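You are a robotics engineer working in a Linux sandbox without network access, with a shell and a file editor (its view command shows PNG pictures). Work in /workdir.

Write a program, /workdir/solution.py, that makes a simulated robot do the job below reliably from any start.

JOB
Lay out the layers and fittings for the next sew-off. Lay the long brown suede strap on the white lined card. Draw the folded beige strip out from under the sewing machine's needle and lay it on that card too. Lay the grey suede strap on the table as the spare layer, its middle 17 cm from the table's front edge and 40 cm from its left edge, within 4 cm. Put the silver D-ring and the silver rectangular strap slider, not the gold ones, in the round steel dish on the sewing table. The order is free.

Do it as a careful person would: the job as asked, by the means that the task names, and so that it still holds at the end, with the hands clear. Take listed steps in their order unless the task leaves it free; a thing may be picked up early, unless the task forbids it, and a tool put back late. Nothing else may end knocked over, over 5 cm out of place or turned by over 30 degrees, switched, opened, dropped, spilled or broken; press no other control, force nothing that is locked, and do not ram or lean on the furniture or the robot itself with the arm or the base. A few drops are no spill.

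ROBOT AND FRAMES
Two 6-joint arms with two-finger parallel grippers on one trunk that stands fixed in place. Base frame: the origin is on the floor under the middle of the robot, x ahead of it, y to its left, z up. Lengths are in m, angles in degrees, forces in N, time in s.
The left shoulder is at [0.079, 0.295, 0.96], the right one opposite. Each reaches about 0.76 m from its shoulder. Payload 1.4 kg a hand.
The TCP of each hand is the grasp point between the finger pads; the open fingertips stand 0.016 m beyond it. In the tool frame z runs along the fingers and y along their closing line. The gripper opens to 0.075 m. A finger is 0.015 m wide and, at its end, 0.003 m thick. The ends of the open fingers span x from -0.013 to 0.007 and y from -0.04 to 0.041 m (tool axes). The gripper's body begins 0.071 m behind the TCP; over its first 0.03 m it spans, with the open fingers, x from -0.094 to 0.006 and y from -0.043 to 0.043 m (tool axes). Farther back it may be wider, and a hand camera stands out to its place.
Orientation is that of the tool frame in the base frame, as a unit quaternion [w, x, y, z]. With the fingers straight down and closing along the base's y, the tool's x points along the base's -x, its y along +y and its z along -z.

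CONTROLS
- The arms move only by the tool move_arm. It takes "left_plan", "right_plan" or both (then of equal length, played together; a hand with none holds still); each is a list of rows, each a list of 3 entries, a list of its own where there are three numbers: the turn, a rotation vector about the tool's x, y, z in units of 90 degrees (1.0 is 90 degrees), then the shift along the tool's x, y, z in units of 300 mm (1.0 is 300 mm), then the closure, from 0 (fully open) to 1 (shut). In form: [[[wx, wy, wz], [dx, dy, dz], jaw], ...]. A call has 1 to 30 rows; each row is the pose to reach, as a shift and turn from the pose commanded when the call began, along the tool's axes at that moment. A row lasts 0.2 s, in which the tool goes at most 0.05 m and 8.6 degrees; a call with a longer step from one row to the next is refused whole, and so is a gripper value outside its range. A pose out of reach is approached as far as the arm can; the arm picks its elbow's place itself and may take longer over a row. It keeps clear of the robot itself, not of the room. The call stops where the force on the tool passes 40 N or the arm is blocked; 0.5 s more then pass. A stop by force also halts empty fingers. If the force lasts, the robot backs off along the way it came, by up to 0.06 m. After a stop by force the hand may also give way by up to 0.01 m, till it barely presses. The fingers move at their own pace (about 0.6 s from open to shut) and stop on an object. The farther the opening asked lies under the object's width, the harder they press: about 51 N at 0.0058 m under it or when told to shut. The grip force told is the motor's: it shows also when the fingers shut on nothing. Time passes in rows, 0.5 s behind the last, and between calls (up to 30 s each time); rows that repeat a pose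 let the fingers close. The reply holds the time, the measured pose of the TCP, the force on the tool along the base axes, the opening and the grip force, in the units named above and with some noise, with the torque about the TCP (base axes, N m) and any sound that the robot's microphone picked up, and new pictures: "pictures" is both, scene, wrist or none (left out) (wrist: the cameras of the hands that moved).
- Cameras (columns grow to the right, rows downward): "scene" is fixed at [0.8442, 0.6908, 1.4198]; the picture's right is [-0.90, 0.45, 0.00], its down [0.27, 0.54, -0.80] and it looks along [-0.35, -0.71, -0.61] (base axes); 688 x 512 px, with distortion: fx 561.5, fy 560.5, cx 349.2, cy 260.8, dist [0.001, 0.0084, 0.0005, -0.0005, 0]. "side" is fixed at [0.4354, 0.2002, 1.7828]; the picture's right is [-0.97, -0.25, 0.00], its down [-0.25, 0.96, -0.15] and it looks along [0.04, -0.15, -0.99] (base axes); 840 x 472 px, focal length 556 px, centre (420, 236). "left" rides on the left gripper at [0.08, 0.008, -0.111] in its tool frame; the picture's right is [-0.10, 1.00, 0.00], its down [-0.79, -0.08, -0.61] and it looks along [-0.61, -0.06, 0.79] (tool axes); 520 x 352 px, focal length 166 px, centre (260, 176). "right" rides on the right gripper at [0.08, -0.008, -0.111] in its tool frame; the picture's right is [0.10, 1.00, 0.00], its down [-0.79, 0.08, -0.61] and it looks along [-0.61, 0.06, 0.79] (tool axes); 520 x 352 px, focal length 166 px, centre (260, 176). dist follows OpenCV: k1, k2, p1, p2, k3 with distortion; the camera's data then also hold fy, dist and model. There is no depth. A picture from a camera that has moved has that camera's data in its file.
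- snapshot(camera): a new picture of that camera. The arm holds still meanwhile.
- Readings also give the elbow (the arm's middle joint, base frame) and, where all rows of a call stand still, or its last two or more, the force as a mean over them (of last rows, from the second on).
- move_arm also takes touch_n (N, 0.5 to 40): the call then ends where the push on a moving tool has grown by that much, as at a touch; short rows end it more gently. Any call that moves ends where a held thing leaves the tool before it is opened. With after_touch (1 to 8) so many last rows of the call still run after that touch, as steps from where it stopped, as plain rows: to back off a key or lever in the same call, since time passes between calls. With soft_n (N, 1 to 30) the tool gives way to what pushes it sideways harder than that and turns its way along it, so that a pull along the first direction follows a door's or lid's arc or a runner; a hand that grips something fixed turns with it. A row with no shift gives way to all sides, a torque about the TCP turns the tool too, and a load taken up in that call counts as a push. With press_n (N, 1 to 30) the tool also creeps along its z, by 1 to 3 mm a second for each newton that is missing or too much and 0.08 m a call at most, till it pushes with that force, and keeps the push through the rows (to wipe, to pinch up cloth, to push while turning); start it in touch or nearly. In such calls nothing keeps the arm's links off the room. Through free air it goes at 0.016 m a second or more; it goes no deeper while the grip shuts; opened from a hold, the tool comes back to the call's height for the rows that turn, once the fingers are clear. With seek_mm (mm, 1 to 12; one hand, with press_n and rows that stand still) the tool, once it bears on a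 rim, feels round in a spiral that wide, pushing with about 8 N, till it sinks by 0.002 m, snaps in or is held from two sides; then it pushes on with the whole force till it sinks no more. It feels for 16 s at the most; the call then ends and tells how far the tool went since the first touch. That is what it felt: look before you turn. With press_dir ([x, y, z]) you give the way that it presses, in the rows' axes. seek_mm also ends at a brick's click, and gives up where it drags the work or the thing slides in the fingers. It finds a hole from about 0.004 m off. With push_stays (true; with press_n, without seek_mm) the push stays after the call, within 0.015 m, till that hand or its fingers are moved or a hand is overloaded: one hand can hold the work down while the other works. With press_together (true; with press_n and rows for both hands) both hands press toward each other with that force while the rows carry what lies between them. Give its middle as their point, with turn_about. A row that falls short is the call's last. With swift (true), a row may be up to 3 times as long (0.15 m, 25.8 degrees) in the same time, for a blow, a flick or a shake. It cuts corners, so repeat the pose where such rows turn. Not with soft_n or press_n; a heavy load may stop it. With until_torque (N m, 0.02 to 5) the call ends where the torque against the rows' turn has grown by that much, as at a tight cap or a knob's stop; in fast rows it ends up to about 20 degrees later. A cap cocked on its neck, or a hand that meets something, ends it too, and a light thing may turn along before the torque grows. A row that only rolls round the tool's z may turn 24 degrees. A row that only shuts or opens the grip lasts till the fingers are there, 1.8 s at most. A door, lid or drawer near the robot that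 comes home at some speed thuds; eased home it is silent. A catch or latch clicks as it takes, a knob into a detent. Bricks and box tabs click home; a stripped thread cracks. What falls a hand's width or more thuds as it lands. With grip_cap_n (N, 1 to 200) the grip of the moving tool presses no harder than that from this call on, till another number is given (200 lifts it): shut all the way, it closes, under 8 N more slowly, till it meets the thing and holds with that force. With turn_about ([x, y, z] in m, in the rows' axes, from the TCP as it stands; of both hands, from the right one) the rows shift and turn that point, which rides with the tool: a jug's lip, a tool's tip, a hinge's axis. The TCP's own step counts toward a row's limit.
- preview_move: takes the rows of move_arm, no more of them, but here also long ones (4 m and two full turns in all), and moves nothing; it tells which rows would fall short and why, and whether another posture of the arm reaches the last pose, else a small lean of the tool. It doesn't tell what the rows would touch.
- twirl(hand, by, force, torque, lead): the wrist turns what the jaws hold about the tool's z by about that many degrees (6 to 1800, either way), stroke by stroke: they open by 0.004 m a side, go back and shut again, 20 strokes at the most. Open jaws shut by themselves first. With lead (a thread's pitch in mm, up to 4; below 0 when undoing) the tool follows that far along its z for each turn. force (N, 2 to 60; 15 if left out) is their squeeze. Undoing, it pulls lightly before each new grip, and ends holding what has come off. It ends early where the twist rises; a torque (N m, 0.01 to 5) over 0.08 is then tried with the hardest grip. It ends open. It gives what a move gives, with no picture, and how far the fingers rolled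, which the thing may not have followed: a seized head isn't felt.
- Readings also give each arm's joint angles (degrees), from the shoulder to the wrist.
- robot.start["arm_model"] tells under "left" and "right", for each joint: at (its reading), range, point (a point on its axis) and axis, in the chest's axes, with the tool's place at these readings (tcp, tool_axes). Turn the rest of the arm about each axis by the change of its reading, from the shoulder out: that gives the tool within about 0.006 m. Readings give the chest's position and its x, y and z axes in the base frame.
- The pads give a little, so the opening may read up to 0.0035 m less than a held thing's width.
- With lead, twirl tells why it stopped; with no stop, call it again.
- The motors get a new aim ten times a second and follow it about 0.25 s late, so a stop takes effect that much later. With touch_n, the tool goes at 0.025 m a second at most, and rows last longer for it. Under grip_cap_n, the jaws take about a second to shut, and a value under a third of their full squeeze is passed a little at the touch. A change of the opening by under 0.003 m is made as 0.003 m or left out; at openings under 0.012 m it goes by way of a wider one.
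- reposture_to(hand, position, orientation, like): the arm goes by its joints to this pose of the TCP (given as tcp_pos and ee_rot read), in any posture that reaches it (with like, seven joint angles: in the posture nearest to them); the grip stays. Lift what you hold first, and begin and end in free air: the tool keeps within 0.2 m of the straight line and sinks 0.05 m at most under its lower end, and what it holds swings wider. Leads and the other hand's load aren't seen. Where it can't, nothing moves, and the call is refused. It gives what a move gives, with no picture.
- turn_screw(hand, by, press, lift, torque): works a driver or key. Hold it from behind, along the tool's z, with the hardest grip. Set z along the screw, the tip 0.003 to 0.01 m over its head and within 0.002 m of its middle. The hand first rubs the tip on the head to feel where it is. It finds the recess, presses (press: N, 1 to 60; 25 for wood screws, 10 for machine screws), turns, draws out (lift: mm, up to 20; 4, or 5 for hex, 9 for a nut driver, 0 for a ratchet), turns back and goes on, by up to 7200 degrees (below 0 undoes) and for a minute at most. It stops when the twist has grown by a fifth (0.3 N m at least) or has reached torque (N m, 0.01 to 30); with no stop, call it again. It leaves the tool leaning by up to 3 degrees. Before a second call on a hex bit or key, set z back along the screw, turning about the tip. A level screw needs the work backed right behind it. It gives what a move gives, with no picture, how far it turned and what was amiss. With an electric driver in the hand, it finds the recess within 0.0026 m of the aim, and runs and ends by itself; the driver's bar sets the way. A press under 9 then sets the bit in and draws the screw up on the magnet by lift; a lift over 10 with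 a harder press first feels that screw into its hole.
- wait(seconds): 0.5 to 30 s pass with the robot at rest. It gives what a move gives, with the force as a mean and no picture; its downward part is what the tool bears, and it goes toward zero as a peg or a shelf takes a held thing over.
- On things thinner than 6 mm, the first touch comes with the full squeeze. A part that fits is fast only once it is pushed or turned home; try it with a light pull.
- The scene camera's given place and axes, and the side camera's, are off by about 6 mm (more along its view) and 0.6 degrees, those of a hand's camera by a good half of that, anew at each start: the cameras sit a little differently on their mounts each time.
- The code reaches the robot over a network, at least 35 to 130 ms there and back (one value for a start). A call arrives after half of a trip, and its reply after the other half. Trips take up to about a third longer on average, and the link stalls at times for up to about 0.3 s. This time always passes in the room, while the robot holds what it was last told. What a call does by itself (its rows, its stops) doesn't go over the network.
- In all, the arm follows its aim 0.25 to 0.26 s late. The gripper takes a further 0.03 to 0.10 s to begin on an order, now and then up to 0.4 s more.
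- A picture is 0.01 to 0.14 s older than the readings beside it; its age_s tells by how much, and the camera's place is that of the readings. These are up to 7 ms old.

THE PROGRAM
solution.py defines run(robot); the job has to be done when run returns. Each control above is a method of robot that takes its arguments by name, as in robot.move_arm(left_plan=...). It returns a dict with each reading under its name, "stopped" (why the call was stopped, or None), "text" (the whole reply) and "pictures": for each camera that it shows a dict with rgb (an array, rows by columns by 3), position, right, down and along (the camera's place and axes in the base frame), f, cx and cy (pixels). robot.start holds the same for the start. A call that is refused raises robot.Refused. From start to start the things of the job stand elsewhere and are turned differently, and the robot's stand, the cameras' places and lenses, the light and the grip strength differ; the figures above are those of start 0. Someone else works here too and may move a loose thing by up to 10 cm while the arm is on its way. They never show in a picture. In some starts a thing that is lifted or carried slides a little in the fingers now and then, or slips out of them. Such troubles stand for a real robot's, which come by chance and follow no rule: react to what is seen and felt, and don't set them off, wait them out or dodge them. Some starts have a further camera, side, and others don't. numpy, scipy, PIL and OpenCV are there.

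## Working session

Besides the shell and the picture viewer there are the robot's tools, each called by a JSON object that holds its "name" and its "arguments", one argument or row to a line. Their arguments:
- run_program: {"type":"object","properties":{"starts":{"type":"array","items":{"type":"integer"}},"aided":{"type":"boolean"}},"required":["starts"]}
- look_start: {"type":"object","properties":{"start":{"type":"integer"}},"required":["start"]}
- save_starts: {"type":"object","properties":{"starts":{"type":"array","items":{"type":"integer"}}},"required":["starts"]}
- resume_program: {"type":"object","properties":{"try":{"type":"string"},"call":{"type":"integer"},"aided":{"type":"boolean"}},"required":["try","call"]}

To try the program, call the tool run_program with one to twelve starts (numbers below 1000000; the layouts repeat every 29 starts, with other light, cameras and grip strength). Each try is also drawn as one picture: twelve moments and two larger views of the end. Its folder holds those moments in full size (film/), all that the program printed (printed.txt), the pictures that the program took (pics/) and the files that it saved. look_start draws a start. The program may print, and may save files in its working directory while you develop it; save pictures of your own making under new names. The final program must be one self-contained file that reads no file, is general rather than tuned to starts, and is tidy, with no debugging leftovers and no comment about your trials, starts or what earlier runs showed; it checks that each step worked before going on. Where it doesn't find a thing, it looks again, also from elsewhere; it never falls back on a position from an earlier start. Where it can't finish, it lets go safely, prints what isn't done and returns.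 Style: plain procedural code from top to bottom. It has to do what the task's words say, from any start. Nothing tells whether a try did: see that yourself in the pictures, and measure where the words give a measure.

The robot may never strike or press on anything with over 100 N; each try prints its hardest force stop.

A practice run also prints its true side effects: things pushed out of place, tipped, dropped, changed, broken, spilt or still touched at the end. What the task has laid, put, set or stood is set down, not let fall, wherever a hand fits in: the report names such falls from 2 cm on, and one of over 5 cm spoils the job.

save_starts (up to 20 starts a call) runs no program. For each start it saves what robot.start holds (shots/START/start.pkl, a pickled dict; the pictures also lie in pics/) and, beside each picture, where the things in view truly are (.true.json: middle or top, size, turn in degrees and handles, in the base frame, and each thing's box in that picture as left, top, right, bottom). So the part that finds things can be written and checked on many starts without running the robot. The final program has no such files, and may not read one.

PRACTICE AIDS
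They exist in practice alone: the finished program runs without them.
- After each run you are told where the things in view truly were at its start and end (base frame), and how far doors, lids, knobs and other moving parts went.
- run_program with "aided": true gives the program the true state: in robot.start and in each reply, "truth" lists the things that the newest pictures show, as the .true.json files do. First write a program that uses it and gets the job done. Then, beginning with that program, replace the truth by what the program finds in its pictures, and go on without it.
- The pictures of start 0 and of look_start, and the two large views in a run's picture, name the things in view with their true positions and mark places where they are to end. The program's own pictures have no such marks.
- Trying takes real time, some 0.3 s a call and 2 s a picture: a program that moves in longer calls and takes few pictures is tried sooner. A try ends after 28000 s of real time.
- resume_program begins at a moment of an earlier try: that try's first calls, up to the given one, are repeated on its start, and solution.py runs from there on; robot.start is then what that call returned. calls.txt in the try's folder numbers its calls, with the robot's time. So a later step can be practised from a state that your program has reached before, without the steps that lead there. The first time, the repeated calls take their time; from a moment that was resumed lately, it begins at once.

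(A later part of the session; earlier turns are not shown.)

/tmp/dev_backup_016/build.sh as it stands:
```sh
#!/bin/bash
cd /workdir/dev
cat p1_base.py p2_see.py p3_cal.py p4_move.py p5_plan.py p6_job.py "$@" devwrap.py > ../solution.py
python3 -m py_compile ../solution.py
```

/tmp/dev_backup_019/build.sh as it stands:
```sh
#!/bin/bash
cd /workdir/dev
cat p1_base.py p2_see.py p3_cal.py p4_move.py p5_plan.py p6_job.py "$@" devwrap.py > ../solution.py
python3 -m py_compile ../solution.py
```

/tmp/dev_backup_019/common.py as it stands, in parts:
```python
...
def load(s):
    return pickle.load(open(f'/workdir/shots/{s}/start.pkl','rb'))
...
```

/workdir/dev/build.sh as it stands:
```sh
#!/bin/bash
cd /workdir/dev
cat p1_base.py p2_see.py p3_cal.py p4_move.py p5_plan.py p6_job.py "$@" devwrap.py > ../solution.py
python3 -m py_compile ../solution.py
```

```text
truly, at the end (base frame, m): suede strap middle [0.399, 0.028, 0.767], its own corners [[0.385, 0.104, 0.761], [0.345, 0.084, 0.761], [0.414, -0.048, 0.766], [0.453, -0.027, 0.771]], 100% lying open; job card middle [0.415, 0.043, 0.76], turned 133.0 degrees; folded suede strip middle [0.429, 0.05, 0.771], its own corners [[0.382, 0.081, 0.802], [0.41, 0.106, 0.797], [0.41, 0.104, 0.798], [0.382, 0.079, 0.802]], 45% lying open; suede strap middle [0.494, 0.165, 0.767], its own corners [[0.42, 0.188, 0.761], [0.42, 0.143, 0.761], [0.568, 0.142, 0.771], [0.569, 0.187, 0.77]], 98% lying open; sewing table front top [0.46, -0.2, 0.76], turned -90.0 degrees; D-ring middle [0.511, -0.254, 0.776], turned 60.0 degrees; fittings dish middle [0.511, -0.283, 0.781], turned -12.0 degrees; strap slider middle [0.509, -0.302, 0.776], turned 89.0 degrees; stitch length dial middle [0.702, -0.322, 0.972], turned to 200.0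 degrees (shut 0.0, open 250.0); reverse button middle [0.705, -0.322, 0.917], slid to -0.0 (shut 0.0, open 0.007); power switch middle [0.705, -0.332, 0.882], slid to 0.02 (shut 0.0, open 0.02)
truly, parts that move: zigzag slider slides from 0 (shut) to 36 (open) mm: 0 at the start, 0 to 0 on the way, 0 at the end; thread tension dial turns from 0 (shut) to 240 (open) degrees: -0 at the start, -0 to -0 on the way, 0 at the end; stitch length dial turns from 0 (shut) to 250 (open) degrees: 200 at the start, 200 to 200 on the way, 200 at the end; reverse button slides from 0 (shut) to 7 (open) mm: -0 at the start, -0 to -0 on the way, -0 at the end; power switch slides from 0 (shut) to 20 (open) mm: 20 at the start, 20 to 20 on the way, 20 at the end; leather clip jaw turns from 0 (shut) to 28 (open) degrees: -0 at the start, -0 to -0 on the way, -0 at the end; slide plate slides from 0 (shut) to 50 (open) mm: 0 at the start, 0 to 0 on the way, 0 at the end; presser foot slides from 0 (shut) to 12 (open) mm: 11.4 at the start, 11.4 to 11.7 on the way, 11.7 at the end
All is laid out.

start 357: the program ran to its end; ended at 382 s after 246 calls; force stops 0; side effects: none; picture: runs/055_start357/film.png
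truly, at the start (base frame, m): suede strap middle [0.45, 0.26, 0.761], its own corners [[0.374, 0.277, 0.763], [0.377, 0.232, 0.761], [0.526, 0.243, 0.761], [0.523, 0.288, 0.763]], 100% lying open; job card middle [0.467, 0.034, 0.76], turned 6.0 degrees; folded suede strip middle [0.702, 0.0, 0.83], its own corners [[0.757, 0.019, 0.859], [0.757, -0.019, 0.859], [0.755, -0.019, 0.861], [0.755, 0.018, 0.861]], 45% lying open; suede strap middle [0.431, 0.449, 0.761], its own corners [[0.358, 0.477, 0.763], [0.354, 0.432, 0.761], [0.503, 0.42, 0.761], [0.507, 0.465, 0.763]], 100% lying open; sewing table front top [0.41, -0.1, 0.76], turned -90.0 degrees; D-ring middle [0.345, -0.047, 0.762], turned 158.0 degrees; fittings dish middle [0.469, -0.259, 0.781], turned -143.0 degrees; strap slider middle [0.522, -0.096, 0.762], turned 145.0 degrees; thread tension dial middle [0.66, -0.038, 0.926], turned to -0.0 degrees (shut 0.0, open 240.0); zigzag slider middle [0.651, -0.1, 1.001], slid to 0.0 (shut 0.0, open 0.036); doubled suede offcut middle [0.639, 0.199, 0.762], its own corners [[0.685, 0.248, 0.761], [0.704, 0.211, 0.761], [0.699, 0.205, 0.762], [0.68, 0.243, 0.762]], 55% lying open; doubled suede offcut middle [0.623, 0.275, 0.762], its own corners [[0.679, 0.302, 0.761], [0.683, 0.258, 0.761], [0.674, 0.259, 0.762], [0.669, 0.303, 0.762]], 55% lying open; foot pressure knob middle [0.708, 0.001, 1.054], turned to 90.0 degrees (shut 0.0, open 180.0); stitch length dial middle [0.652, -0.222, 0.972], turned to 200.0 degrees (shut 0.0, open 250.0); needle bar middle [0.7, -0.002, 0.884], slid to -0.0 (shut -0.024, open 0.01); slide plate middle [0.699, 0.045, 0.821], slid to 0.0 (shut 0.0, open 0.05)
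truly, at the end (base frame, m): suede strap middle [0.477, 0.01, 0.767], its own corners [[0.4, -0.001, 0.763], [0.419, -0.041, 0.761], [0.554, 0.023, 0.766], [0.534, 0.063, 0.769]], 100% lying open; job card middle [0.467, 0.034, 0.76], turned 6.0 degrees; folded suede strip middle [0.468, 0.046, 0.774], its own corners [[0.518, 0.074, 0.8], [0.521, 0.037, 0.808], [0.52, 0.037, 0.808], [0.517, 0.074, 0.801]], 43% lying open; suede strap middle [0.448, 0.263, 0.765], its own corners [[0.374, 0.285, 0.765], [0.374, 0.24, 0.765], [0.523, 0.24, 0.764], [0.523, 0.284, 0.764]], 100% lying open; sewing table front top [0.41, -0.1, 0.76], turned -90.0 degrees; D-ring middle [0.506, -0.175, 0.776], turned 142.0 degrees; fittings dish middle [0.507, -0.196, 0.781], turned -140.0 degrees; strap slider middle [0.509, -0.221, 0.776], turned 151.0 degrees; suede brush middle [0.6, -0.6, 0.776], turned -10.0 degrees; speed pedal middle [0.658, -0.46, 0.793], turned to -0.0 degrees (shut 0.0, open 10.0); doubled suede offcut middle [0.628, 0.345, 0.762], its own corners [[0.69, 0.382, 0.761], [0.7, 0.343, 0.761], [0.689, 0.337, 0.762], [0.681, 0.376, 0.762]], 56% lying open; suede eraser middle [0.59, -0.665, 0.769], turned -20.0 degrees; stitch length dial middle [0.652, -0.222, 0.972], turned to 200.0 degrees (shut 0.0, open 250.0); hand wheel middle [0.7, -0.293, 0.99], turned to -0.1 degrees (shut 0.0, open 360.0); foot control middle [0.66, -0.46, 0.771], turned -90.0 degrees
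truly, parts that move: thread tension dial turns from 0 (shut) to 240 (open) degrees: -0 at the start, -0 to -0 on the way, 0 at the end; zigzag slider slides from 0 (shut) to 36 (open) mm: 0 at the start, 0 to 0 on the way, 0 at the end; foot pressure knob turns from 0 (shut) to 180 (open) degrees: 90 at the start, 90 to 90 on the way, 90 at the end; stitch length dial turns from 0 (shut) to 250 (open) degrees: 200 at the start, 200 to 200 on the way, 200 at the end; needle bar slides from -24 (shut) to 10 (open) mm: -0 at the start, -0 to -0 on the way, -0 at the end; slide plate slides from 0 (shut) to 50 (open) mm: 0 at the start, 0 to 0 on the way, 0 at the end; speed pedal turns from 0 (shut) to 10 (open) degrees: -0 at the start, -0 to -0 on the way, -0 at the end; hand wheel turns from 0 (shut) to 360 (open) degrees: -0 at the start, -0.1 to -0 on the way, -0.1 at the end
All is laid out.

start 358: the program ran to its end; ended at 372 s after 242 calls; force stops 0; side effects: none; picture: runs/055_start358/film.png
truly, at the start (base frame, m): suede strap middle [0.5, 0.16, 0.761], its own corners [[0.424, 0.177, 0.763], [0.427, 0.132, 0.761], [0.576, 0.143, 0.761], [0.573, 0.188, 0.763]], 100% lying open; job card middle [0.451, 0.056, 0.76], turned -168.0 degrees; folded suede strip middle [0.752, -0.1, 0.83], its own corners [[0.807, -0.081, 0.859], [0.807, -0.119, 0.859], [0.805, -0.119, 0.861], [0.805, -0.082, 0.861]], 45% lying open; suede strap middle [0.481, 0.349, 0.761], its own corners [[0.408, 0.377, 0.763], [0.404, 0.332, 0.761], [0.553, 0.32, 0.761], [0.557, 0.365, 0.763]], 100% lying open; sewing table front top [0.46, -0.2, 0.76], turned -90.0 degrees; D-ring middle [0.381, -0.111, 0.762], turned -179.0 degrees; fittings dish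 middle [0.528, -0.24, 0.781], turned -137.0 degrees; strap slider middle [0.404, -0.074, 0.762], turned -81.0 degrees; zigzag slider middle [0.701, -0.2, 1.001], slid to 0.0 (shut 0.0, open 0.036); thread tension dial middle [0.71, -0.138, 0.926], turned to -0.0 degrees (shut 0.0, open 240.0); doubled suede offcut middle [0.673, 0.175, 0.762], its own corners [[0.729, 0.202, 0.761], [0.733, 0.158, 0.761], [0.724, 0.159, 0.762], [0.719, 0.203, 0.762]], 55% lying open; stitch length dial middle [0.702, -0.322, 0.972], turned to 200.0 degrees (shut 0.0, open 250.0); doubled suede offcut middle [0.689, 0.099, 0.762], its own corners [[0.735, 0.148, 0.761], [0.754, 0.111, 0.761], [0.749, 0.105, 0.762], [0.73, 0.143, 0.762]], 55% lying open
truly, at the end (base frame, m): suede strap middle [0.454, 0.038, 0.767], its own corners [[0.378, 0.047, 0.761], [0.386, 0.003, 0.761], [0.532, 0.03, 0.767], [0.523, 0.074, 0.77]], 98% lying open; job card middle [0.452, 0.056, 0.76], turned -168.0 degrees; folded suede strip middle [0.452, 0.069, 0.773], its own corners [[0.499, 0.104, 0.798], [0.506, 0.068, 0.806], [0.505, 0.068, 0.809], [0.498, 0.103, 0.8]], 43% lying open; suede strap middle [0.495, 0.167, 0.767], its own corners [[0.421, 0.188, 0.761], [0.421, 0.143, 0.761], [0.569, 0.144, 0.771], [0.569, 0.189, 0.77]], 100% lying open; sewing table front top [0.46, -0.2, 0.76], turned -90.0 degrees; D-ring middle [0.529, -0.219, 0.776], turned 180.0 degrees; fittings dish middle [0.528, -0.24, 0.781], turned -137.0 degrees; strap slider middle [0.523, -0.26, 0.776], turned -79.0 degrees; stitch length dial middle [0.702, -0.322, 0.972], turned to 200.0 degrees (shut 0.0, open 250.0); reverse button middle [0.705, -0.322, 0.917], slid to -0.0 (shut 0.0, open 0.007); power switch middle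 [0.705, -0.332, 0.882], slid to 0.02 (shut 0.0, open 0.02)
truly, parts that move: zigzag slider slides from 0 (shut) to 36 (open) mm: 0 at the start, 0 to 0 on the way, 0 at the end; thread tension dial turns from 0 (shut) to 240 (open) degrees: -0 at the start, -0 to -0 on the way, 0 at the end; stitch length dial turns from 0 (shut) to 250 (open) degrees: 200 at the start, 200 to 200 on the way, 200 at the end; reverse button slides from 0 (shut) to 7 (open) mm: -0 at the start, -0 to -0 on the way, -0 at the end; power switch slides from 0 (shut) to 20 (open) mm: 20 at the start, 20 to 20 on the way, 20 at the end; leather clip jaw turns from 0 (shut) to 28 (open) degrees: -0 at the start, -0 to -0 on the way, -0 at the end; slide plate slides from 0 (shut) to 50 (open) mm: 0 at the start, 0 to 0 on the way, 0 at the end; presser foot thumb screw turns from 0 (shut) to 90 (open) degrees: 0 at the start, 0 to 0 on the way, 0 at the end
All is laid out.

start 359: the program ran to its end; ended at 369 s after 244 calls; force stops 0; side effects: none; picture: runs/055_start359/film.png
truly, at the start (base frame, m): suede strap middle [0.5, 0.21, 0.761], its own corners [[0.424, 0.227, 0.763], [0.427, 0.182, 0.761], [0.576, 0.193, 0.761], [0.573, 0.238, 0.763]], 100% lying open; job card middle [0.414, -0.01, 0.76], turned -153.0 degrees; folded suede strip middle [0.752, -0.05, 0.83], its own corners [[0.807, -0.031, 0.859], [0.807, -0.069, 0.859], [0.805, -0.069, 0.861], [0.805, -0.032, 0.861]], 45% lying open; suede strap middle [0.481, 0.399, 0.761], its own corners [[0.408, 0.427, 0.763], [0.404, 0.382, 0.761], [0.553, 0.37, 0.761], [0.557, 0.415, 0.763]], 100% lying open; sewing table front top [0.46, -0.15, 0.76], turned -90.0 degrees; D-ring middle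 [0.534, -0.101, 0.762], turned -34.0 degrees; fittings dish middle [0.505, -0.266, 0.781], turned -95.0 degrees; strap slider middle [0.58, -0.138, 0.762], turned 174.0 degrees
truly, at the end (base frame, m): suede strap middle [0.423, -0.028, 0.766], its own corners [[0.347, -0.047, 0.764], [0.37, -0.085, 0.761], [0.498, -0.008, 0.763], [0.475, 0.03, 0.766]], 100% lying open; job card middle [0.415, -0.009, 0.76], turned -153.0 degrees; folded suede strip middle [0.405, 0.005, 0.773], its own corners [[0.449, 0.053, 0.786], [0.467, 0.021, 0.792], [0.467, 0.02, 0.794], [0.449, 0.052, 0.789]], 45% lying open; suede strap middle [0.493, 0.217, 0.767], its own corners [[0.418, 0.238, 0.762], [0.419, 0.193, 0.761], [0.567, 0.195, 0.77], [0.567, 0.24, 0.769]], 100% lying open; sewing table front top [0.46, -0.15, 0.76], turned -90.0 degrees; D-ring middle [0.504, -0.242, 0.776], turned -32.0 degrees; fittings dish middle [0.505, -0.266, 0.781], turned -95.0 degrees; strap slider middle [0.501, -0.285, 0.776], turned 170.0 degrees; stitch length dial middle [0.702, -0.272, 0.972], turned to 200.0 degrees (shut 0.0, open 250.0)
truly, parts that move: stitch length dial turns from 0 (shut) to 250 (open) degrees: 200 at the start, 200 to 200 on the way, 200 at the end; leather clip jaw turns from 0 (shut) to 28 (open) degrees: -0 at the start, -0 to -0 on the way, -0 at the end; slide plate slides from 0 (shut) to 50 (open) mm: 0 at the start, 0 to 0 on the way, 0 at the end; thread tension dial turns from 0 (shut) to 240 (open) degrees: -0 at the start, -0 to -0 on the way, 0 at the end; presser foot slides from 0 (shut) to 12 (open) mm: 11.4 at the start, 11.4 to 11.7 on the way, 11.7 at the end; zigzag slider slides from 0 (shut) to 36 (open) mm: 0 at the start, 0 to 0 on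 the way, 0 at the end; foot pressure knob turns from 0 (shut) to 180 (open) degrees: 90 at the start, 90 to 90 on the way, 90 at the end; reverse button slides from 0 (shut) to 7 (open) mm: -0 at the start, -0 to -0 on the way, -0 at the end
All is laid out.

start 360: the program ran to its end; ended at 376 s after 245 calls; force stops 0; side effects: none; picture: runs/055_start360/film.png
truly, at the start (base frame, m): suede strap middle [0.5, 0.26, 0.761], its own corners [[0.424, 0.277, 0.763], [0.427, 0.232, 0.761], [0.576, 0.243, 0.761], [0.573, 0.288, 0.763]], 100% lying open; job card middle [0.567, 0.074, 0.76], turned 109.0 degrees; folded suede strip middle [0.752, 0.0, 0.83], its own corners [[0.807, 0.019, 0.859], [0.807, -0.019, 0.859], [0.805, -0.019, 0.861], [0.805, 0.018, 0.861]], 45% lying open; suede strap middle [0.481, 0.449, 0.761], its own corners [[0.408, 0.477, 0.763], [0.404, 0.432, 0.761], [0.553, 0.42, 0.761], [0.557, 0.465, 0.763]], 100% lying open; sewing table front top [0.46, -0.1, 0.76], turned -90.0 degrees; D-ring middle [0.417, 0.159, 0.762], turned -147.0 degrees; fittings dish middle [0.501, -0.142, 0.781], turned -22.0 degrees; strap slider middle [0.438, 0.078, 0.762], turned -28.0 degrees; doubled suede offcut middle [0.673, 0.275, 0.762], its own corners [[0.729, 0.302, 0.761], [0.733, 0.258, 0.761], [0.724, 0.259, 0.762], [0.719, 0.303, 0.762]], 55% lying open; doubled suede offcut middle [0.689, 0.199, 0.762], its own corners [[0.735, 0.248, 0.761], [0.754, 0.211, 0.761], [0.749, 0.205, 0.762], [0.73, 0.243, 0.762]], 55% lying open; zigzag slider middle [0.701, -0.1, 1.001], slid to 0.0 (shut 0.0, open 0.036); doubled suede offcut middle [0.678, 0.345, 0.762], its own corners [[0.74, 0.382, 0.761], [0.75, 0.343,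 0.761], [0.739, 0.337, 0.762], [0.731, 0.376, 0.762]], 56% lying open; thread tension dial middle [0.71, -0.038, 0.926], turned to -0.0 degrees (shut 0.0, open 240.0)
truly, at the end (base frame, m): suede strap middle [0.585, 0.082, 0.767], its own corners [[0.604, 0.157, 0.765], [0.559, 0.155, 0.762], [0.569, 0.006, 0.763], [0.613, 0.01, 0.768]], 100% lying open; job card middle [0.568, 0.072, 0.76], turned 109.0 degrees; folded suede strip middle [0.553, 0.066, 0.773], its own corners [[0.581, 0.02, 0.808], [0.547, 0.008, 0.799], [0.544, 0.009, 0.799], [0.578, 0.02, 0.808]], 43% lying open; suede strap middle [0.492, 0.261, 0.767], its own corners [[0.417, 0.282, 0.762], [0.418, 0.237, 0.761], [0.566, 0.239, 0.771], [0.566, 0.283, 0.77]], 100% lying open; sewing table front top [0.46, -0.1, 0.76], turned -90.0 degrees; D-ring middle [0.497, -0.123, 0.776], turned -150.0 degrees; fittings dish middle [0.501, -0.142, 0.781], turned -22.0 degrees; strap slider middle [0.5, -0.167, 0.776], turned -30.0 degrees; suede brush middle [0.65, -0.6, 0.776], turned -10.0 degrees
truly, parts that move: zigzag slider slides from 0 (shut) to 36 (open) mm: 0 at the start, 0 to 0 on the way, 0 at the end; thread tension dial turns from 0 (shut) to 240 (open) degrees: -0 at the start, -0 to -0 on the way, 0 at the end; slide plate slides from 0 (shut) to 50 (open) mm: 0 at the start, 0 to 0 on the way, 0 at the end; leather clip jaw turns from 0 (shut) to 28 (open) degrees: -0 at the start, -0 to -0 on the way, -0 at the end; presser foot thumb screw turns from 0 (shut) to 90 (open) degrees: 0 at the start, 0 to 0 on the way, 0 at the end; presser foot slides from 0 (shut) to 12 (open) mm: 11.4 at the start, 11.4 to 11.7 on the way, 11.7 at the end; foot pressure knob turns from 0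 (shut) to 180 (open) degrees: 90 at the start, 90 to 90 on the way, 90 at the end; stitch length dial turns from 0 (shut) to 250 (open) degrees: 200 at the start, 200 to 200 on the way, 200 at the end
All is laid out.

start 361: the program ran to its end; ended at 383 s after 252 calls; force stops 0; side effects: none; picture: runs/055_start361/film.png
truly, at the start (base frame, m): suede strap middle [0.55, 0.26, 0.761], its own corners [[0.474, 0.277, 0.763], [0.477, 0.232, 0.761], [0.626, 0.243, 0.761], [0.623, 0.288, 0.763]], 100% lying open; job card middle [0.569, 0.062, 0.76], turned -8.0 degrees; folded suede strip middle [0.802, 0.0, 0.83], its own corners [[0.857, 0.019, 0.859], [0.857, -0.019, 0.859], [0.855, -0.019, 0.861], [0.855, 0.018, 0.861]], 45% lying open; suede strap middle [0.531, 0.449, 0.761], its own corners [[0.458, 0.477, 0.763], [0.454, 0.432, 0.761], [0.603, 0.42, 0.761], [0.607, 0.465, 0.763]], 100% lying open; sewing table front top [0.51, -0.1, 0.76], turned -90.0 degrees; D-ring middle [0.42, -0.085, 0.762], turned 177.0 degrees; fittings dish middle [0.499, -0.272, 0.781], turned -22.0 degrees; strap slider middle [0.517, -0.136, 0.762], turned -158.0 degrees; zigzag slider middle [0.751, -0.1, 1.001], slid to 0.0 (shut 0.0, open 0.036)
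truly, at the end (base frame, m): suede strap middle [0.571, 0.046, 0.766], its own corners [[0.5, 0.077, 0.762], [0.495, 0.032, 0.761], [0.643, 0.017, 0.766], [0.647, 0.061, 0.77]], 100% lying open; job card middle [0.574, 0.06, 0.76], turned -7.0 degrees; folded suede strip middle [0.568, 0.074, 0.772], its own corners [[0.625, 0.087, 0.799], [0.618, 0.051, 0.805], [0.618, 0.054, 0.806], [0.623, 0.091, 0.799]], 45% lying open; suede strap middle [0.548, 0.263, 0.764], its own corners [[0.474, 0.286, 0.765], [0.474, 0.241, 0.765], [0.623, 0.24, 0.763], [0.623, 0.285, 0.763]], 100% lying open; sewing table front top [0.51, -0.1, 0.76], turned -90.0 degrees; D-ring middle [0.496, -0.249, 0.776], turned 171.0 degrees; fittings dish middle [0.499, -0.272, 0.781], turned -22.0 degrees; strap slider middle [0.496, -0.293, 0.776], turned -159.0 degrees
truly, parts that move: zigzag slider slides from 0 (shut) to 36 (open) mm: 0 at the start, 0 to 0 on the way, 0 at the end; slide plate slides from 0 (shut) to 50 (open) mm: 0 at the start, 0 to 0 on the way, 0 at the end; leather clip jaw turns from 0 (shut) to 28 (open) degrees: -0 at the start, -0 to -0 on the way, -0 at the end; thread tension dial turns from 0 (shut) to 240 (open) degrees: -0 at the start, -0 to -0 on the way, 0 at the end; needle bar slides from -24 (shut) to 10 (open) mm: -0 at the start, -0 to -0 on the way, -0 at the end; presser foot slides from 0 (shut) to 12 (open) mm: 11.4 at the start, 11.4 to 11.7 on the way, 11.7 at the end; thread take-up lever turns from -25 (shut) to 60 (open) degrees: 0 at the start, 0 to 0.1 on the way, 0.1 at the end; presser foot thumb screw turns from 0 (shut) to 90 (open) degrees: 0 at the start, 0 to 0 on the way, 0 at the end
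All is laid out.
```

View /workdir/runs/055_start355/film.png

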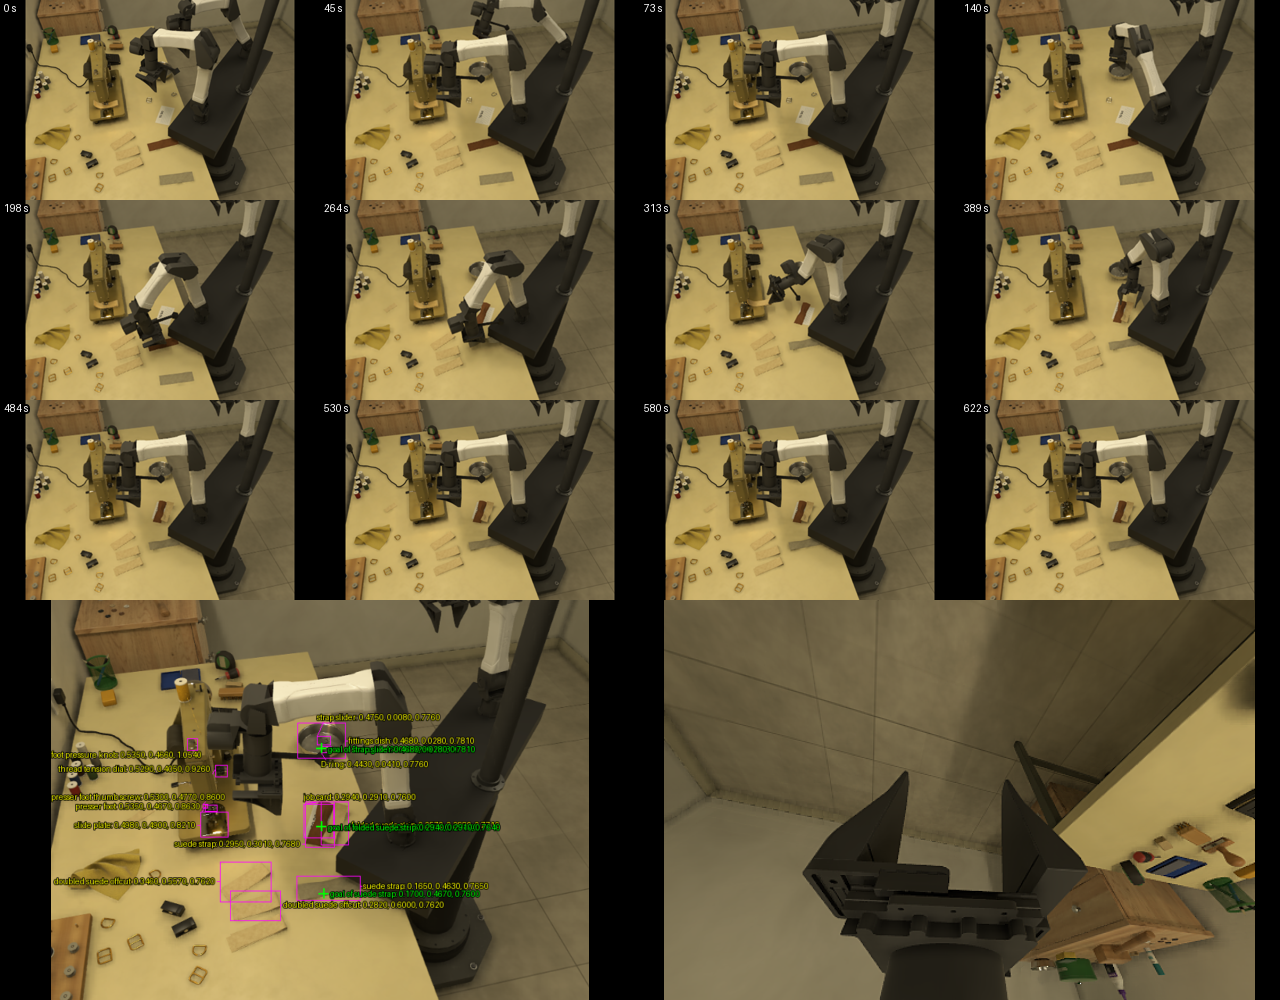

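```bash
cd /workdir/runs/055_start355; ls pics/*.png | sed 's/pics.//; s/.png//' | tr '\n' ' '; echo; grep snapshot calls.txt | awk '{printf "%s@%s ",$1,$2}'
```

```text
000_left 000_right 000_scene 000_side 005_left 009_left 013_left 017_left 021_left 026_right 030_right 034_right 038_right 042_right 045_scene 046_side 050_left 064_side 068_left 089_left 093_left 106_side 110_left 130_left 133_left 145_side 148_left 161_left 165_left 167_scene 171_left 196_left 200_left 202_scene 234_side 235_scene 238_left 259_left 262_left 265_scene 266_side 270_left 273_left 276_left 280_left 283_left 285_scene 286_side 289_left 292_left 295_left 299_left 301_scene 302_side 305_left 308_left 311_left 314_left 317_scene 318_side 321_left 324_left 327_left 330_left 333_scene 334_side 337_left 340_left 343_left 346_left 349_scene 350_side 353_left 356_left 359_left 361_scene 362_side 365_left 368_left 371_left 373_scene 376_left 378_scene 379_side 382_left 385_left 388_left 390_scene 393_left 395_scene 396_side 399_left 402_left 405_left 407_scene 410_left 
4@16.1 7@22.2 10@29.2 13@34.1 16@38.0 20@46.2 23@51.6 26@57.5 29@62.8 32@66.8 34@72.6 35@72.8 38@107.9 50@120.1 53@125.8 72@144.9 75@150.4 87@162.6 90@170.0 108@189.8 111@198.1 121@209.2 124@217.9 136@228.8 139@232.7 141@238.0 145@245.6 168@275.9 171@279.9 173@282.3 202@330.1 203@330.3 206@338.4 226@357.6 229@361.6 231@367.0 232@367.4 236@373.0 239@377.7 242@384.5 245@391.1 248@394.9 250@400.5 251@400.9 254@405.3 257@409.9 260@416.6 263@422.7 265@428.1 266@428.4 269@432.7 272@437.4 275@444.0 278@450.1 280@455.6 281@456.0 284@460.3 287@464.9 290@471.7 293@478.3 295@483.8 296@484.2 299@488.4 302@493.1 305@499.9 308@505.8 310@511.2 311@511.5 314@515.9 317@520.6 320@527.3 322@530.1 323@530.6 326@534.9 329@539.7 332@546.5 334@549.4 337@555.9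 339@560.5 340@561.0 343@565.4 346@570.4 349@577.2 351@580.4 354@586.9 356@591.5 357@592.0 360@596.6 363@601.4 366@608.3 368@611.2 371@617.5 
```

```bash
cd /workdir/runs/055_start355; python3 - <<'E'
import cv2,numpy as np,glob,json
fs=['046_side','148_left','161_left','165_left','167_scene','202_scene','234_side','235_scene','238_left','259_left','262_left','265_scene','266_side','270_left','280_left','283_left']
ims=[]
for f in fs:
    im=cv2.imread('pics/%s.png'%f)
    if 'scene' in f or 'side' in f:
        c=json.load(open('pics/%s.json'%f)); d=np.array([0.275,0.3,0.76])-c['position']; z=d@c['along']
        u,v=c['cx']+c['f']*(d@c['right'])/z,c['cy']+c['f']*(d@c['down'])/z; s=c['f']*0.14/z
        im=cv2.warpAffine(im,np.array([[s/200,0,u-s],[0,s/200,v-s*0.7]]),(400,280),flags=cv2.INTER_CUBIC|cv2.WARP_INVERSE_MAP)
    else: im=cv2.resize(im[20:272,80:440],(400,280),interpolation=cv2.INTER_CUBIC)
    im=np.clip(im*1.3,0,255).astype(np.uint8); cv2.putText(im,f,(3,14),0,0.5,(255,255,255),1); ims.append(im)
cv2.imwrite('/tmp/v.png',np.vstack([np.hstack(ims[i:i+4]) for i in range(0,len(ims),4)]))
E
```

```text
(no output)
```

View /tmp/v.png

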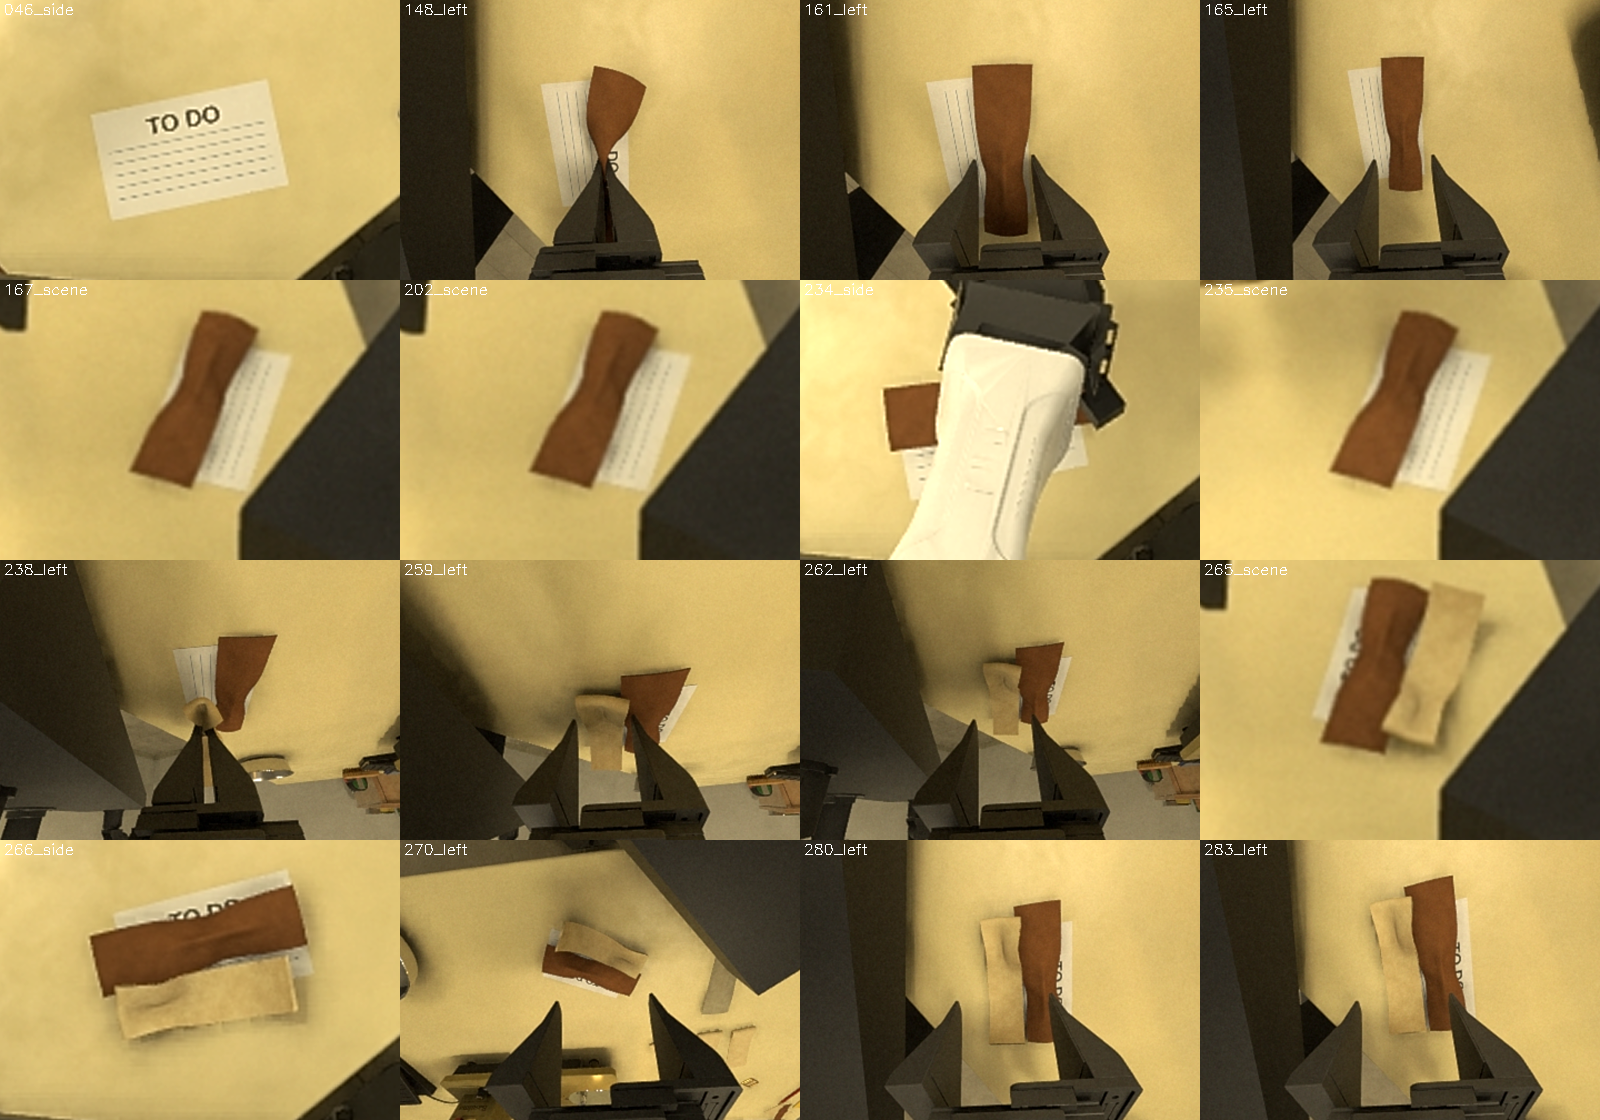

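```bash
cd /workdir/dev && ./build.sh; cat trk.py; cat xlib.py | head -60
```

```text
# trk.py RUN lo hi : strip / brown / tip in card axes per call
from t_see import *
run=glob.glob('/workdir/runs/'+sys.argv[1]+'*')[0]; L=pickle.load(open(run+'/log.pkl','rb')); W=None; card=None; h='left'
for i,(n,k,r,snap) in enumerate(L):
    if snap: W=snap
    T={}
    for t in r.get('truth') or []:
        T.setdefault(t['name'],[]).append(t)
    if 'job card' in T: t=T['job card'][0]; card=np.array([*t['centre'][:2],t['yaw']*DEG])
    if n=='move_arm': h='left' if 'left_plan' in k else 'right'
    if int(sys.argv[2])<=i<=int(sys.argv[3]) and 'left_tcp_pos' in r:
        W['reading']=r; tip,tool=pose_of(W,h); f=lambda p:np.append(to_local(card,np.array(p))*1000,(p[2]-0.76)*1000).round().astype(int)
        s=[f(t['centre']) for t in T.get('folded suede strip',[])]; b=[f(t['centre']) for t in T.get('suede strap',[]) if np.linalg.norm(np.array(t['centre'][:2])-card[:2])<0.12]
        c=[f(np.mean(t['own_corners'],0)) for t in T.get('folded suede strip',[])]
        print(i,n[:4],h[0],'tip',f(tip),'gap',r[h+'_finger_gap'],'strip',*s,'end',*c,'brown',*b,'card',(card*[1000,1000,1/DEG]).round().astype(int))
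import numpy as np
from scipy.spatial.transform import Rotation
np.set_printoptions(suppress=True, precision=3, linewidth=200)
S = {}
def init(robot, hand, jaw):
    S.update(robot=robot, hand=hand, r=robot.start, jaw=jaw)
def axes():
    w, x, y, z = S["r"][S["hand"] + "_ee_rot"]
    return Rotation.from_quat([x, y, z, w]).as_matrix()
def rows(shifts, spins=None, **k):
    A = axes(); spins = spins if spins is not None else [[0, 0, 0]] * len(shifts)
    plan = [[(np.array(w) @ A / 90).tolist(), (np.array(s) @ A / 0.3).tolist(), S["jaw"]] for s, w in zip(shifts, spins)]
    S["r"] = S["robot"].move_arm(**{S["hand"] + "_plan": plan}, **k)
    if S["r"]["stopped"]: print("STOP", S["r"]["stopped"][:80])
def move(shift, spin=(0, 0, 0), n=4, **k):
    f = (1 - np.cos(np.linspace(0, np.pi, n + 1)[1:]))[:, None] / 2
    rows(f * np.array(shift), f * np.array(spin), **k)
def gap(g, cap=200):
    S["jaw"] = float(np.clip(1 - g / 0.075, 0, 1)); rows([[0, 0, 0]] * 2, grip_cap_n=cap)
def wait(t):
    S["r"] = S["robot"].wait(seconds=t)
def tell(tag, cam=None, near=(0.55, 0.08)):
    s = S["robot"].snapshot(camera=cam or S["hand"])
    ts = [t for t in s.get("truth", []) if t["name"] == "suede strap"]
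    t = min(ts, key=lambda t: np.linalg.norm(np.array(t["centre"][:2]) - near)) if ts else {"centre": None, "corners": [[0, 0, 0]]}
    print(tag, "tcp", np.array(S["r"][S["hand"] + "_tcp_pos"]), "gap", S["r"][S["hand"] + "_finger_gap"], "strap", t["centre"], "z", [c[2] for c in t["corners"]])
    return t
```

{"name": "run_program", "arguments": {
  "starts": [355,350],
  "aided": true
}}

```text
start 355: the program ran to its end; ended at 374 s after 234 calls; force stops 0; side effects: none; picture: runs/056_start355/film.png
truly, at the start (base frame, m): suede strap middle [0.17, 0.467, 0.761], its own corners [[0.104, 0.425, 0.763], [0.138, 0.396, 0.761], [0.236, 0.509, 0.761], [0.201, 0.538, 0.763]], 100% lying open; job card middle [0.26, 0.304, 0.76], turned -73.0 degrees; folded suede strip middle [0.532, 0.462, 0.83], its own corners [[0.557, 0.514, 0.859], [0.584, 0.487, 0.859], [0.583, 0.485, 0.861], [0.556, 0.512, 0.861]], 45% lying open; suede strap middle [0.022, 0.587, 0.761], its own corners [[-0.049, 0.555, 0.763], [-0.02, 0.521, 0.761], [0.094, 0.618, 0.761], [0.065, 0.652, 0.763]], 100% lying open; sewing table front top [0.396, 0.184, 0.76], turned -45.0 degrees; D-ring middle [0.303, 0.142, 0.762], turned -114.0 degrees; fittings dish middle [0.468, 0.028, 0.781], turned 30.0 degrees; strap slider middle [0.398, 0.258, 0.762], turned -62.0 degrees; thread tension dial middle [0.529, 0.405, 0.926], turned to -0.0 degrees (shut 0.0, open 240.0); zigzag slider middle [0.566, 0.354, 1.001], slid to 0.0 (shut 0.0, open 0.036); foot pressure knob middle [0.535, 0.466, 1.054], turned to 90.0 degrees (shut 0.0, open 180.0); needle bar middle [0.531, 0.458, 0.884], slid to -0.0 (shut -0.024, open 0.01); presser foot middle [0.535, 0.467, 0.863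], slid to 0.0114 (shut 0.0, open 0.012); presser foot thumb screw middle [0.53, 0.477, 0.86], turned to 0.0 degrees (shut 0.0, open 90.0); slide plate middle [0.498, 0.49, 0.821], slid to 0.0 (shut 0.0, open 0.05); doubled suede offcut middle [0.346, 0.557, 0.762], its own corners [[0.344, 0.624, 0.761], [0.384, 0.612, 0.761], [0.385, 0.604, 0.762], [0.345, 0.617, 0.762]], 55% lying open
truly, at the end (base frame, m): suede strap middle [0.281, 0.311, 0.768], its own corners [[0.28, 0.388, 0.761], [0.238, 0.375, 0.761], [0.283, 0.234, 0.768], [0.324, 0.246, 0.77]], 96% lying open; job card middle [0.26, 0.303, 0.76], turned -72.0 degrees; folded suede strip middle [0.242, 0.297, 0.771], its own corners [[0.276, 0.243, 0.786], [0.24, 0.233, 0.786], [0.238, 0.233, 0.791], [0.275, 0.243, 0.793]], 46% lying open; suede strap middle [0.165, 0.46, 0.765], its own corners [[0.098, 0.422, 0.762], [0.13, 0.391, 0.761], [0.233, 0.498, 0.768], [0.201, 0.529, 0.768]], 100% lying open; sewing table front top [0.396, 0.184, 0.76], turned -45.0 degrees; D-ring middle [0.447, 0.041, 0.776], turned -152.0 degrees; fittings dish middle [0.468, 0.028, 0.781], turned 31.0 degrees; strap slider middle [0.48, 0.011, 0.776], turned -30.0 degrees; foot pressure knob middle [0.535, 0.466, 1.054], turned to 90.0 degrees (shut 0.0, open 180.0); thread tension dial middle [0.529, 0.405, 0.926], turned to 0.0 degrees (shut 0.0, open 240.0); needle bar middle [0.531, 0.458, 0.884], slid to -0.0 (shut -0.024, open 0.01); doubled suede offcut middle [0.346, 0.557, 0.762], its own corners [[0.344, 0.624, 0.761], [0.384, 0.612, 0.761], [0.385, 0.604, 0.762], [0.345, 0.617, 0.762]], 55% lying open; slide plate middle [0.498, 0.49, 0.821], slid to 0.0 (shut 0.0, open 0.05); presser foot thumb screw middle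 [0.53, 0.477, 0.86], turned to 0.0 degrees (shut 0.0, open 90.0); presser foot middle [0.535, 0.467, 0.863], slid to 0.0117 (shut 0.0, open 0.012); doubled suede offcut middle [0.282, 0.6, 0.762], its own corners [[0.301, 0.658, 0.761], [0.336, 0.63, 0.761], [0.329, 0.624, 0.762], [0.294, 0.652, 0.762]], 55% lying open
truly, parts that move: thread tension dial turns from 0 (shut) to 240 (open) degrees: -0 at the start, -0 to -0 on the way, 0 at the end; zigzag slider slides from 0 (shut) to 36 (open) mm: 0 at the start, 0 to 0 on the way, 0 at the end; foot pressure knob turns from 0 (shut) to 180 (open) degrees: 90 at the start, 90 to 90 on the way, 90 at the end; needle bar slides from -24 (shut) to 10 (open) mm: -0 at the start, -0 to -0 on the way, -0 at the end; presser foot slides from 0 (shut) to 12 (open) mm: 11.4 at the start, 11.4 to 11.7 on the way, 11.7 at the end; presser foot thumb screw turns from 0 (shut) to 90 (open) degrees: 0 at the start, 0 to 0 on the way, 0 at the end; slide plate slides from 0 (shut) to 50 (open) mm: 0 at the start, 0 to 0 on the way, 0 at the end; stitch length dial turns from 0 (shut) to 250 (open) degrees: 200 at the start, 200 to 200 on the way, 200 at the end
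All is laid out.

start 350: the program ran to its end; ended at 379 s after 250 calls; force stops 0; side effects: none; picture: runs/056_start350/film.png
truly, at the start (base frame, m): suede strap middle [0.55, 0.21, 0.761], its own corners [[0.474, 0.227, 0.763], [0.477, 0.182, 0.761], [0.626, 0.193, 0.761], [0.623, 0.238, 0.763]], 100% lying open; job card middle [0.621, 0.034, 0.76], turned -164.0 degrees; folded suede strip middle [0.802, -0.05, 0.83], its own corners [[0.857, -0.031, 0.859], [0.857, -0.069, 0.859], [0.855, -0.069, 0.861], [0.855, -0.032, 0.861]], 45% lying open; suede strap middle [0.531, 0.399, 0.761], its own corners [[0.458, 0.427, 0.763], [0.454, 0.382, 0.761], [0.603, 0.37, 0.761], [0.607, 0.415, 0.763]], 100% lying open; sewing table front top [0.51, -0.15, 0.76], turned -90.0 degrees; D-ring middle [0.41, -0.103, 0.762], turned -141.0 degrees; fittings dish middle [0.506, -0.243, 0.781], turned -89.0 degrees; strap slider middle [0.486, 0.089, 0.762], turned 118.0 degrees
truly, at the end (base frame, m): suede strap middle [0.625, -0.001, 0.767], its own corners [[0.547, -0.003, 0.763], [0.561, -0.045, 0.761], [0.702, 0.003, 0.764], [0.687, 0.045, 0.77]], 100% lying open; job card middle [0.622, 0.031, 0.76], turned -164.0 degrees; folded suede strip middle [0.618, 0.045, 0.771], its own corners [[0.667, 0.078, 0.795], [0.677, 0.042, 0.796], [0.677, 0.04, 0.799], [0.667, 0.076, 0.798]], 45% lying open; suede strap middle [0.546, 0.212, 0.767], its own corners [[0.473, 0.238, 0.761], [0.471, 0.193, 0.761], [0.619, 0.186, 0.771], [0.621, 0.23, 0.771]], 98% lying open; sewing table front top [0.51, -0.15, 0.76], turned -90.0 degrees; D-ring middle [0.51, -0.159, 0.776], turned -140.0 degrees; fittings dish middle [0.511, -0.182, 0.781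], turned -93.0 degrees; strap slider middle [0.505, -0.206, 0.776], turned 130.0 degrees
truly, parts that move: leather clip jaw turns from 0 (shut) to 28 (open) degrees: -0 at the start, -0 to -0 on the way, -0 at the end; slide plate slides from 0 (shut) to 50 (open) mm: 0 at the start, 0 to 0 on the way, 0 at the end; thread tension dial turns from 0 (shut) to 240 (open) degrees: -0 at the start, -0 to -0 on the way, 0 at the end; presser foot thumb screw turns from 0 (shut) to 90 (open) degrees: 0 at the start, 0 to 0 on the way, 0 at the end; presser foot slides from 0 (shut) to 12 (open) mm: 11.4 at the start, 11.4 to 11.7 on the way, 11.7 at the end; zigzag slider slides from 0 (shut) to 36 (open) mm: 0 at the start, 0 to 0 on the way, 0 at the end; foot pressure knob turns from 0 (shut) to 180 (open) degrees: 90 at the start, 90 to 90 on the way, 90 at the end; needle bar slides from -24 (shut) to 10 (open) mm: -0 at the start, -0 to -0 on the way, -0 at the end
All is laid out.
```

```bash
cd /workdir/dev; sed -n '/===== brown/,/===== grey/p' ../runs/056_start350/say.txt | cut -c1-150; a=$(grep "===== brown" ../runs/056_start350/say.txt | cut -d' ' -f1); b=$(grep "===== grey" ../runs/056_start350/say.txt | cut -d' ' -f1); python3 trk.py 056_start350 $((a+8)) $b | sed 's/strip.*brown/brown/'
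```

```text
116 ===== brown strap
116 pinch brown strap left cost 1.2 tilt 45 offset 0.000
120   find left brown strap (array([0.546, 0.217, 0.082]), 0.92)
120 pinch brown strap left cost 1.0 tilt 45 offset 0.000
127 touch [ 0.0012 -0.0003  0.0077] 2 0.014
128 gap 0.0027 59.4 [ 0.0038 -0.0022  0.0075]
130   find side card (array([0.616, 0.043, 0.279]), 0.93)
130 lay cost 0.0 tilt 45 heading 16
133   find left card (array([0.616, 0.043, 0.279]), 0.62)
141 touch [ 0.0056 -0.0036  0.0075] 2 0.018
142 release 0.0027 [ 0.0072 -0.0046  0.0171]
148   rides [0.05 0.37] 5774 [10.8   9.65  8.69]
150   find scene brown strap (array([0.613, 0.024, 0.108]), 0.76)
150   find scene card (array([0.616, 0.043, 0.279]), 0.68)
150 ===== grey strap
124 move l tip [  20 -196    9] gap 0.0669 brown card [ 621   34 -164]
125 move l tip [  20 -196    8] gap 0.0669 brown card [ 621   34 -164]
126 move l tip [  20 -196    8] gap 0.0669 brown card [ 621   34 -164]
127 move l tip [  18 -193    7] gap 0.0027 brown card [ 621   34 -164]
128 move l tip [  24 -199   20] gap 0.0027 brown card [ 621   34 -164]
130 move l tip [ 2  6 35] gap 0.0027 brown [ 5 15 36] card [ 621   34 -164]
131 wait l tip [ 2  6 36] gap 0.0027 brown [ 5 15 36] card [ 621   34 -164]
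133 move l tip [ 2  5 30] gap 0.0027 brown [ 6 14 30] card [ 621   34 -164]
134 move l tip [ 3  6 29] gap 0.0027 brown [ 6 14 29] card [ 621   34 -164]
135 move l tip [ 3  6 24] gap 0.0027 brown [ 5 15 25] card [ 621   34 -164]
136 move l tip [ 2  5 17] gap 0.0027 brown [ 5 15 17] card [ 621   34 -164]
137 move l tip [ 2  5 13] gap 0.0027 brown [ 5 14 14] card [ 621   34 -164]
138 move l tip [2 3 9] gap 0.0027 brown [ 6 14 10] card [ 621   34 -164]
139 move l tip [1 7 8] gap 0.0027 brown [ 4 17 10] card [ 621   34 -164]
140 move l tip [-2 10  9] gap 0.0027 brown [ 1 18 10] card [ 621   34 -164]
141 move l tip [-3 11 18] gap 0.0027 brown [ 1 21 18] card [ 621   34 -164]
142 move l tip [-2 12 17] gap 0.046 brown [ 1 22  7] card [ 621   34 -164]
143 wait l tip [-2 11 16] gap 0.046 brown [ 1 22  7] card [ 621   34 -164]
145 move l tip [46 13 57] gap 0.046 brown [ 4 19  7] card [ 620   35 -164]
146 wait l tip [46 13 57] gap 0.046 brown [ 4 19  7] card [ 620   35 -164]
148 move l tip [ 194 -511  243] gap 0.046 brown [ 4 19  7] card [ 620   35 -164]
150 move l tip [ -11 -387   61] gap 0.046 brown [ 4 19  7] card [ 620   35 -164]
```

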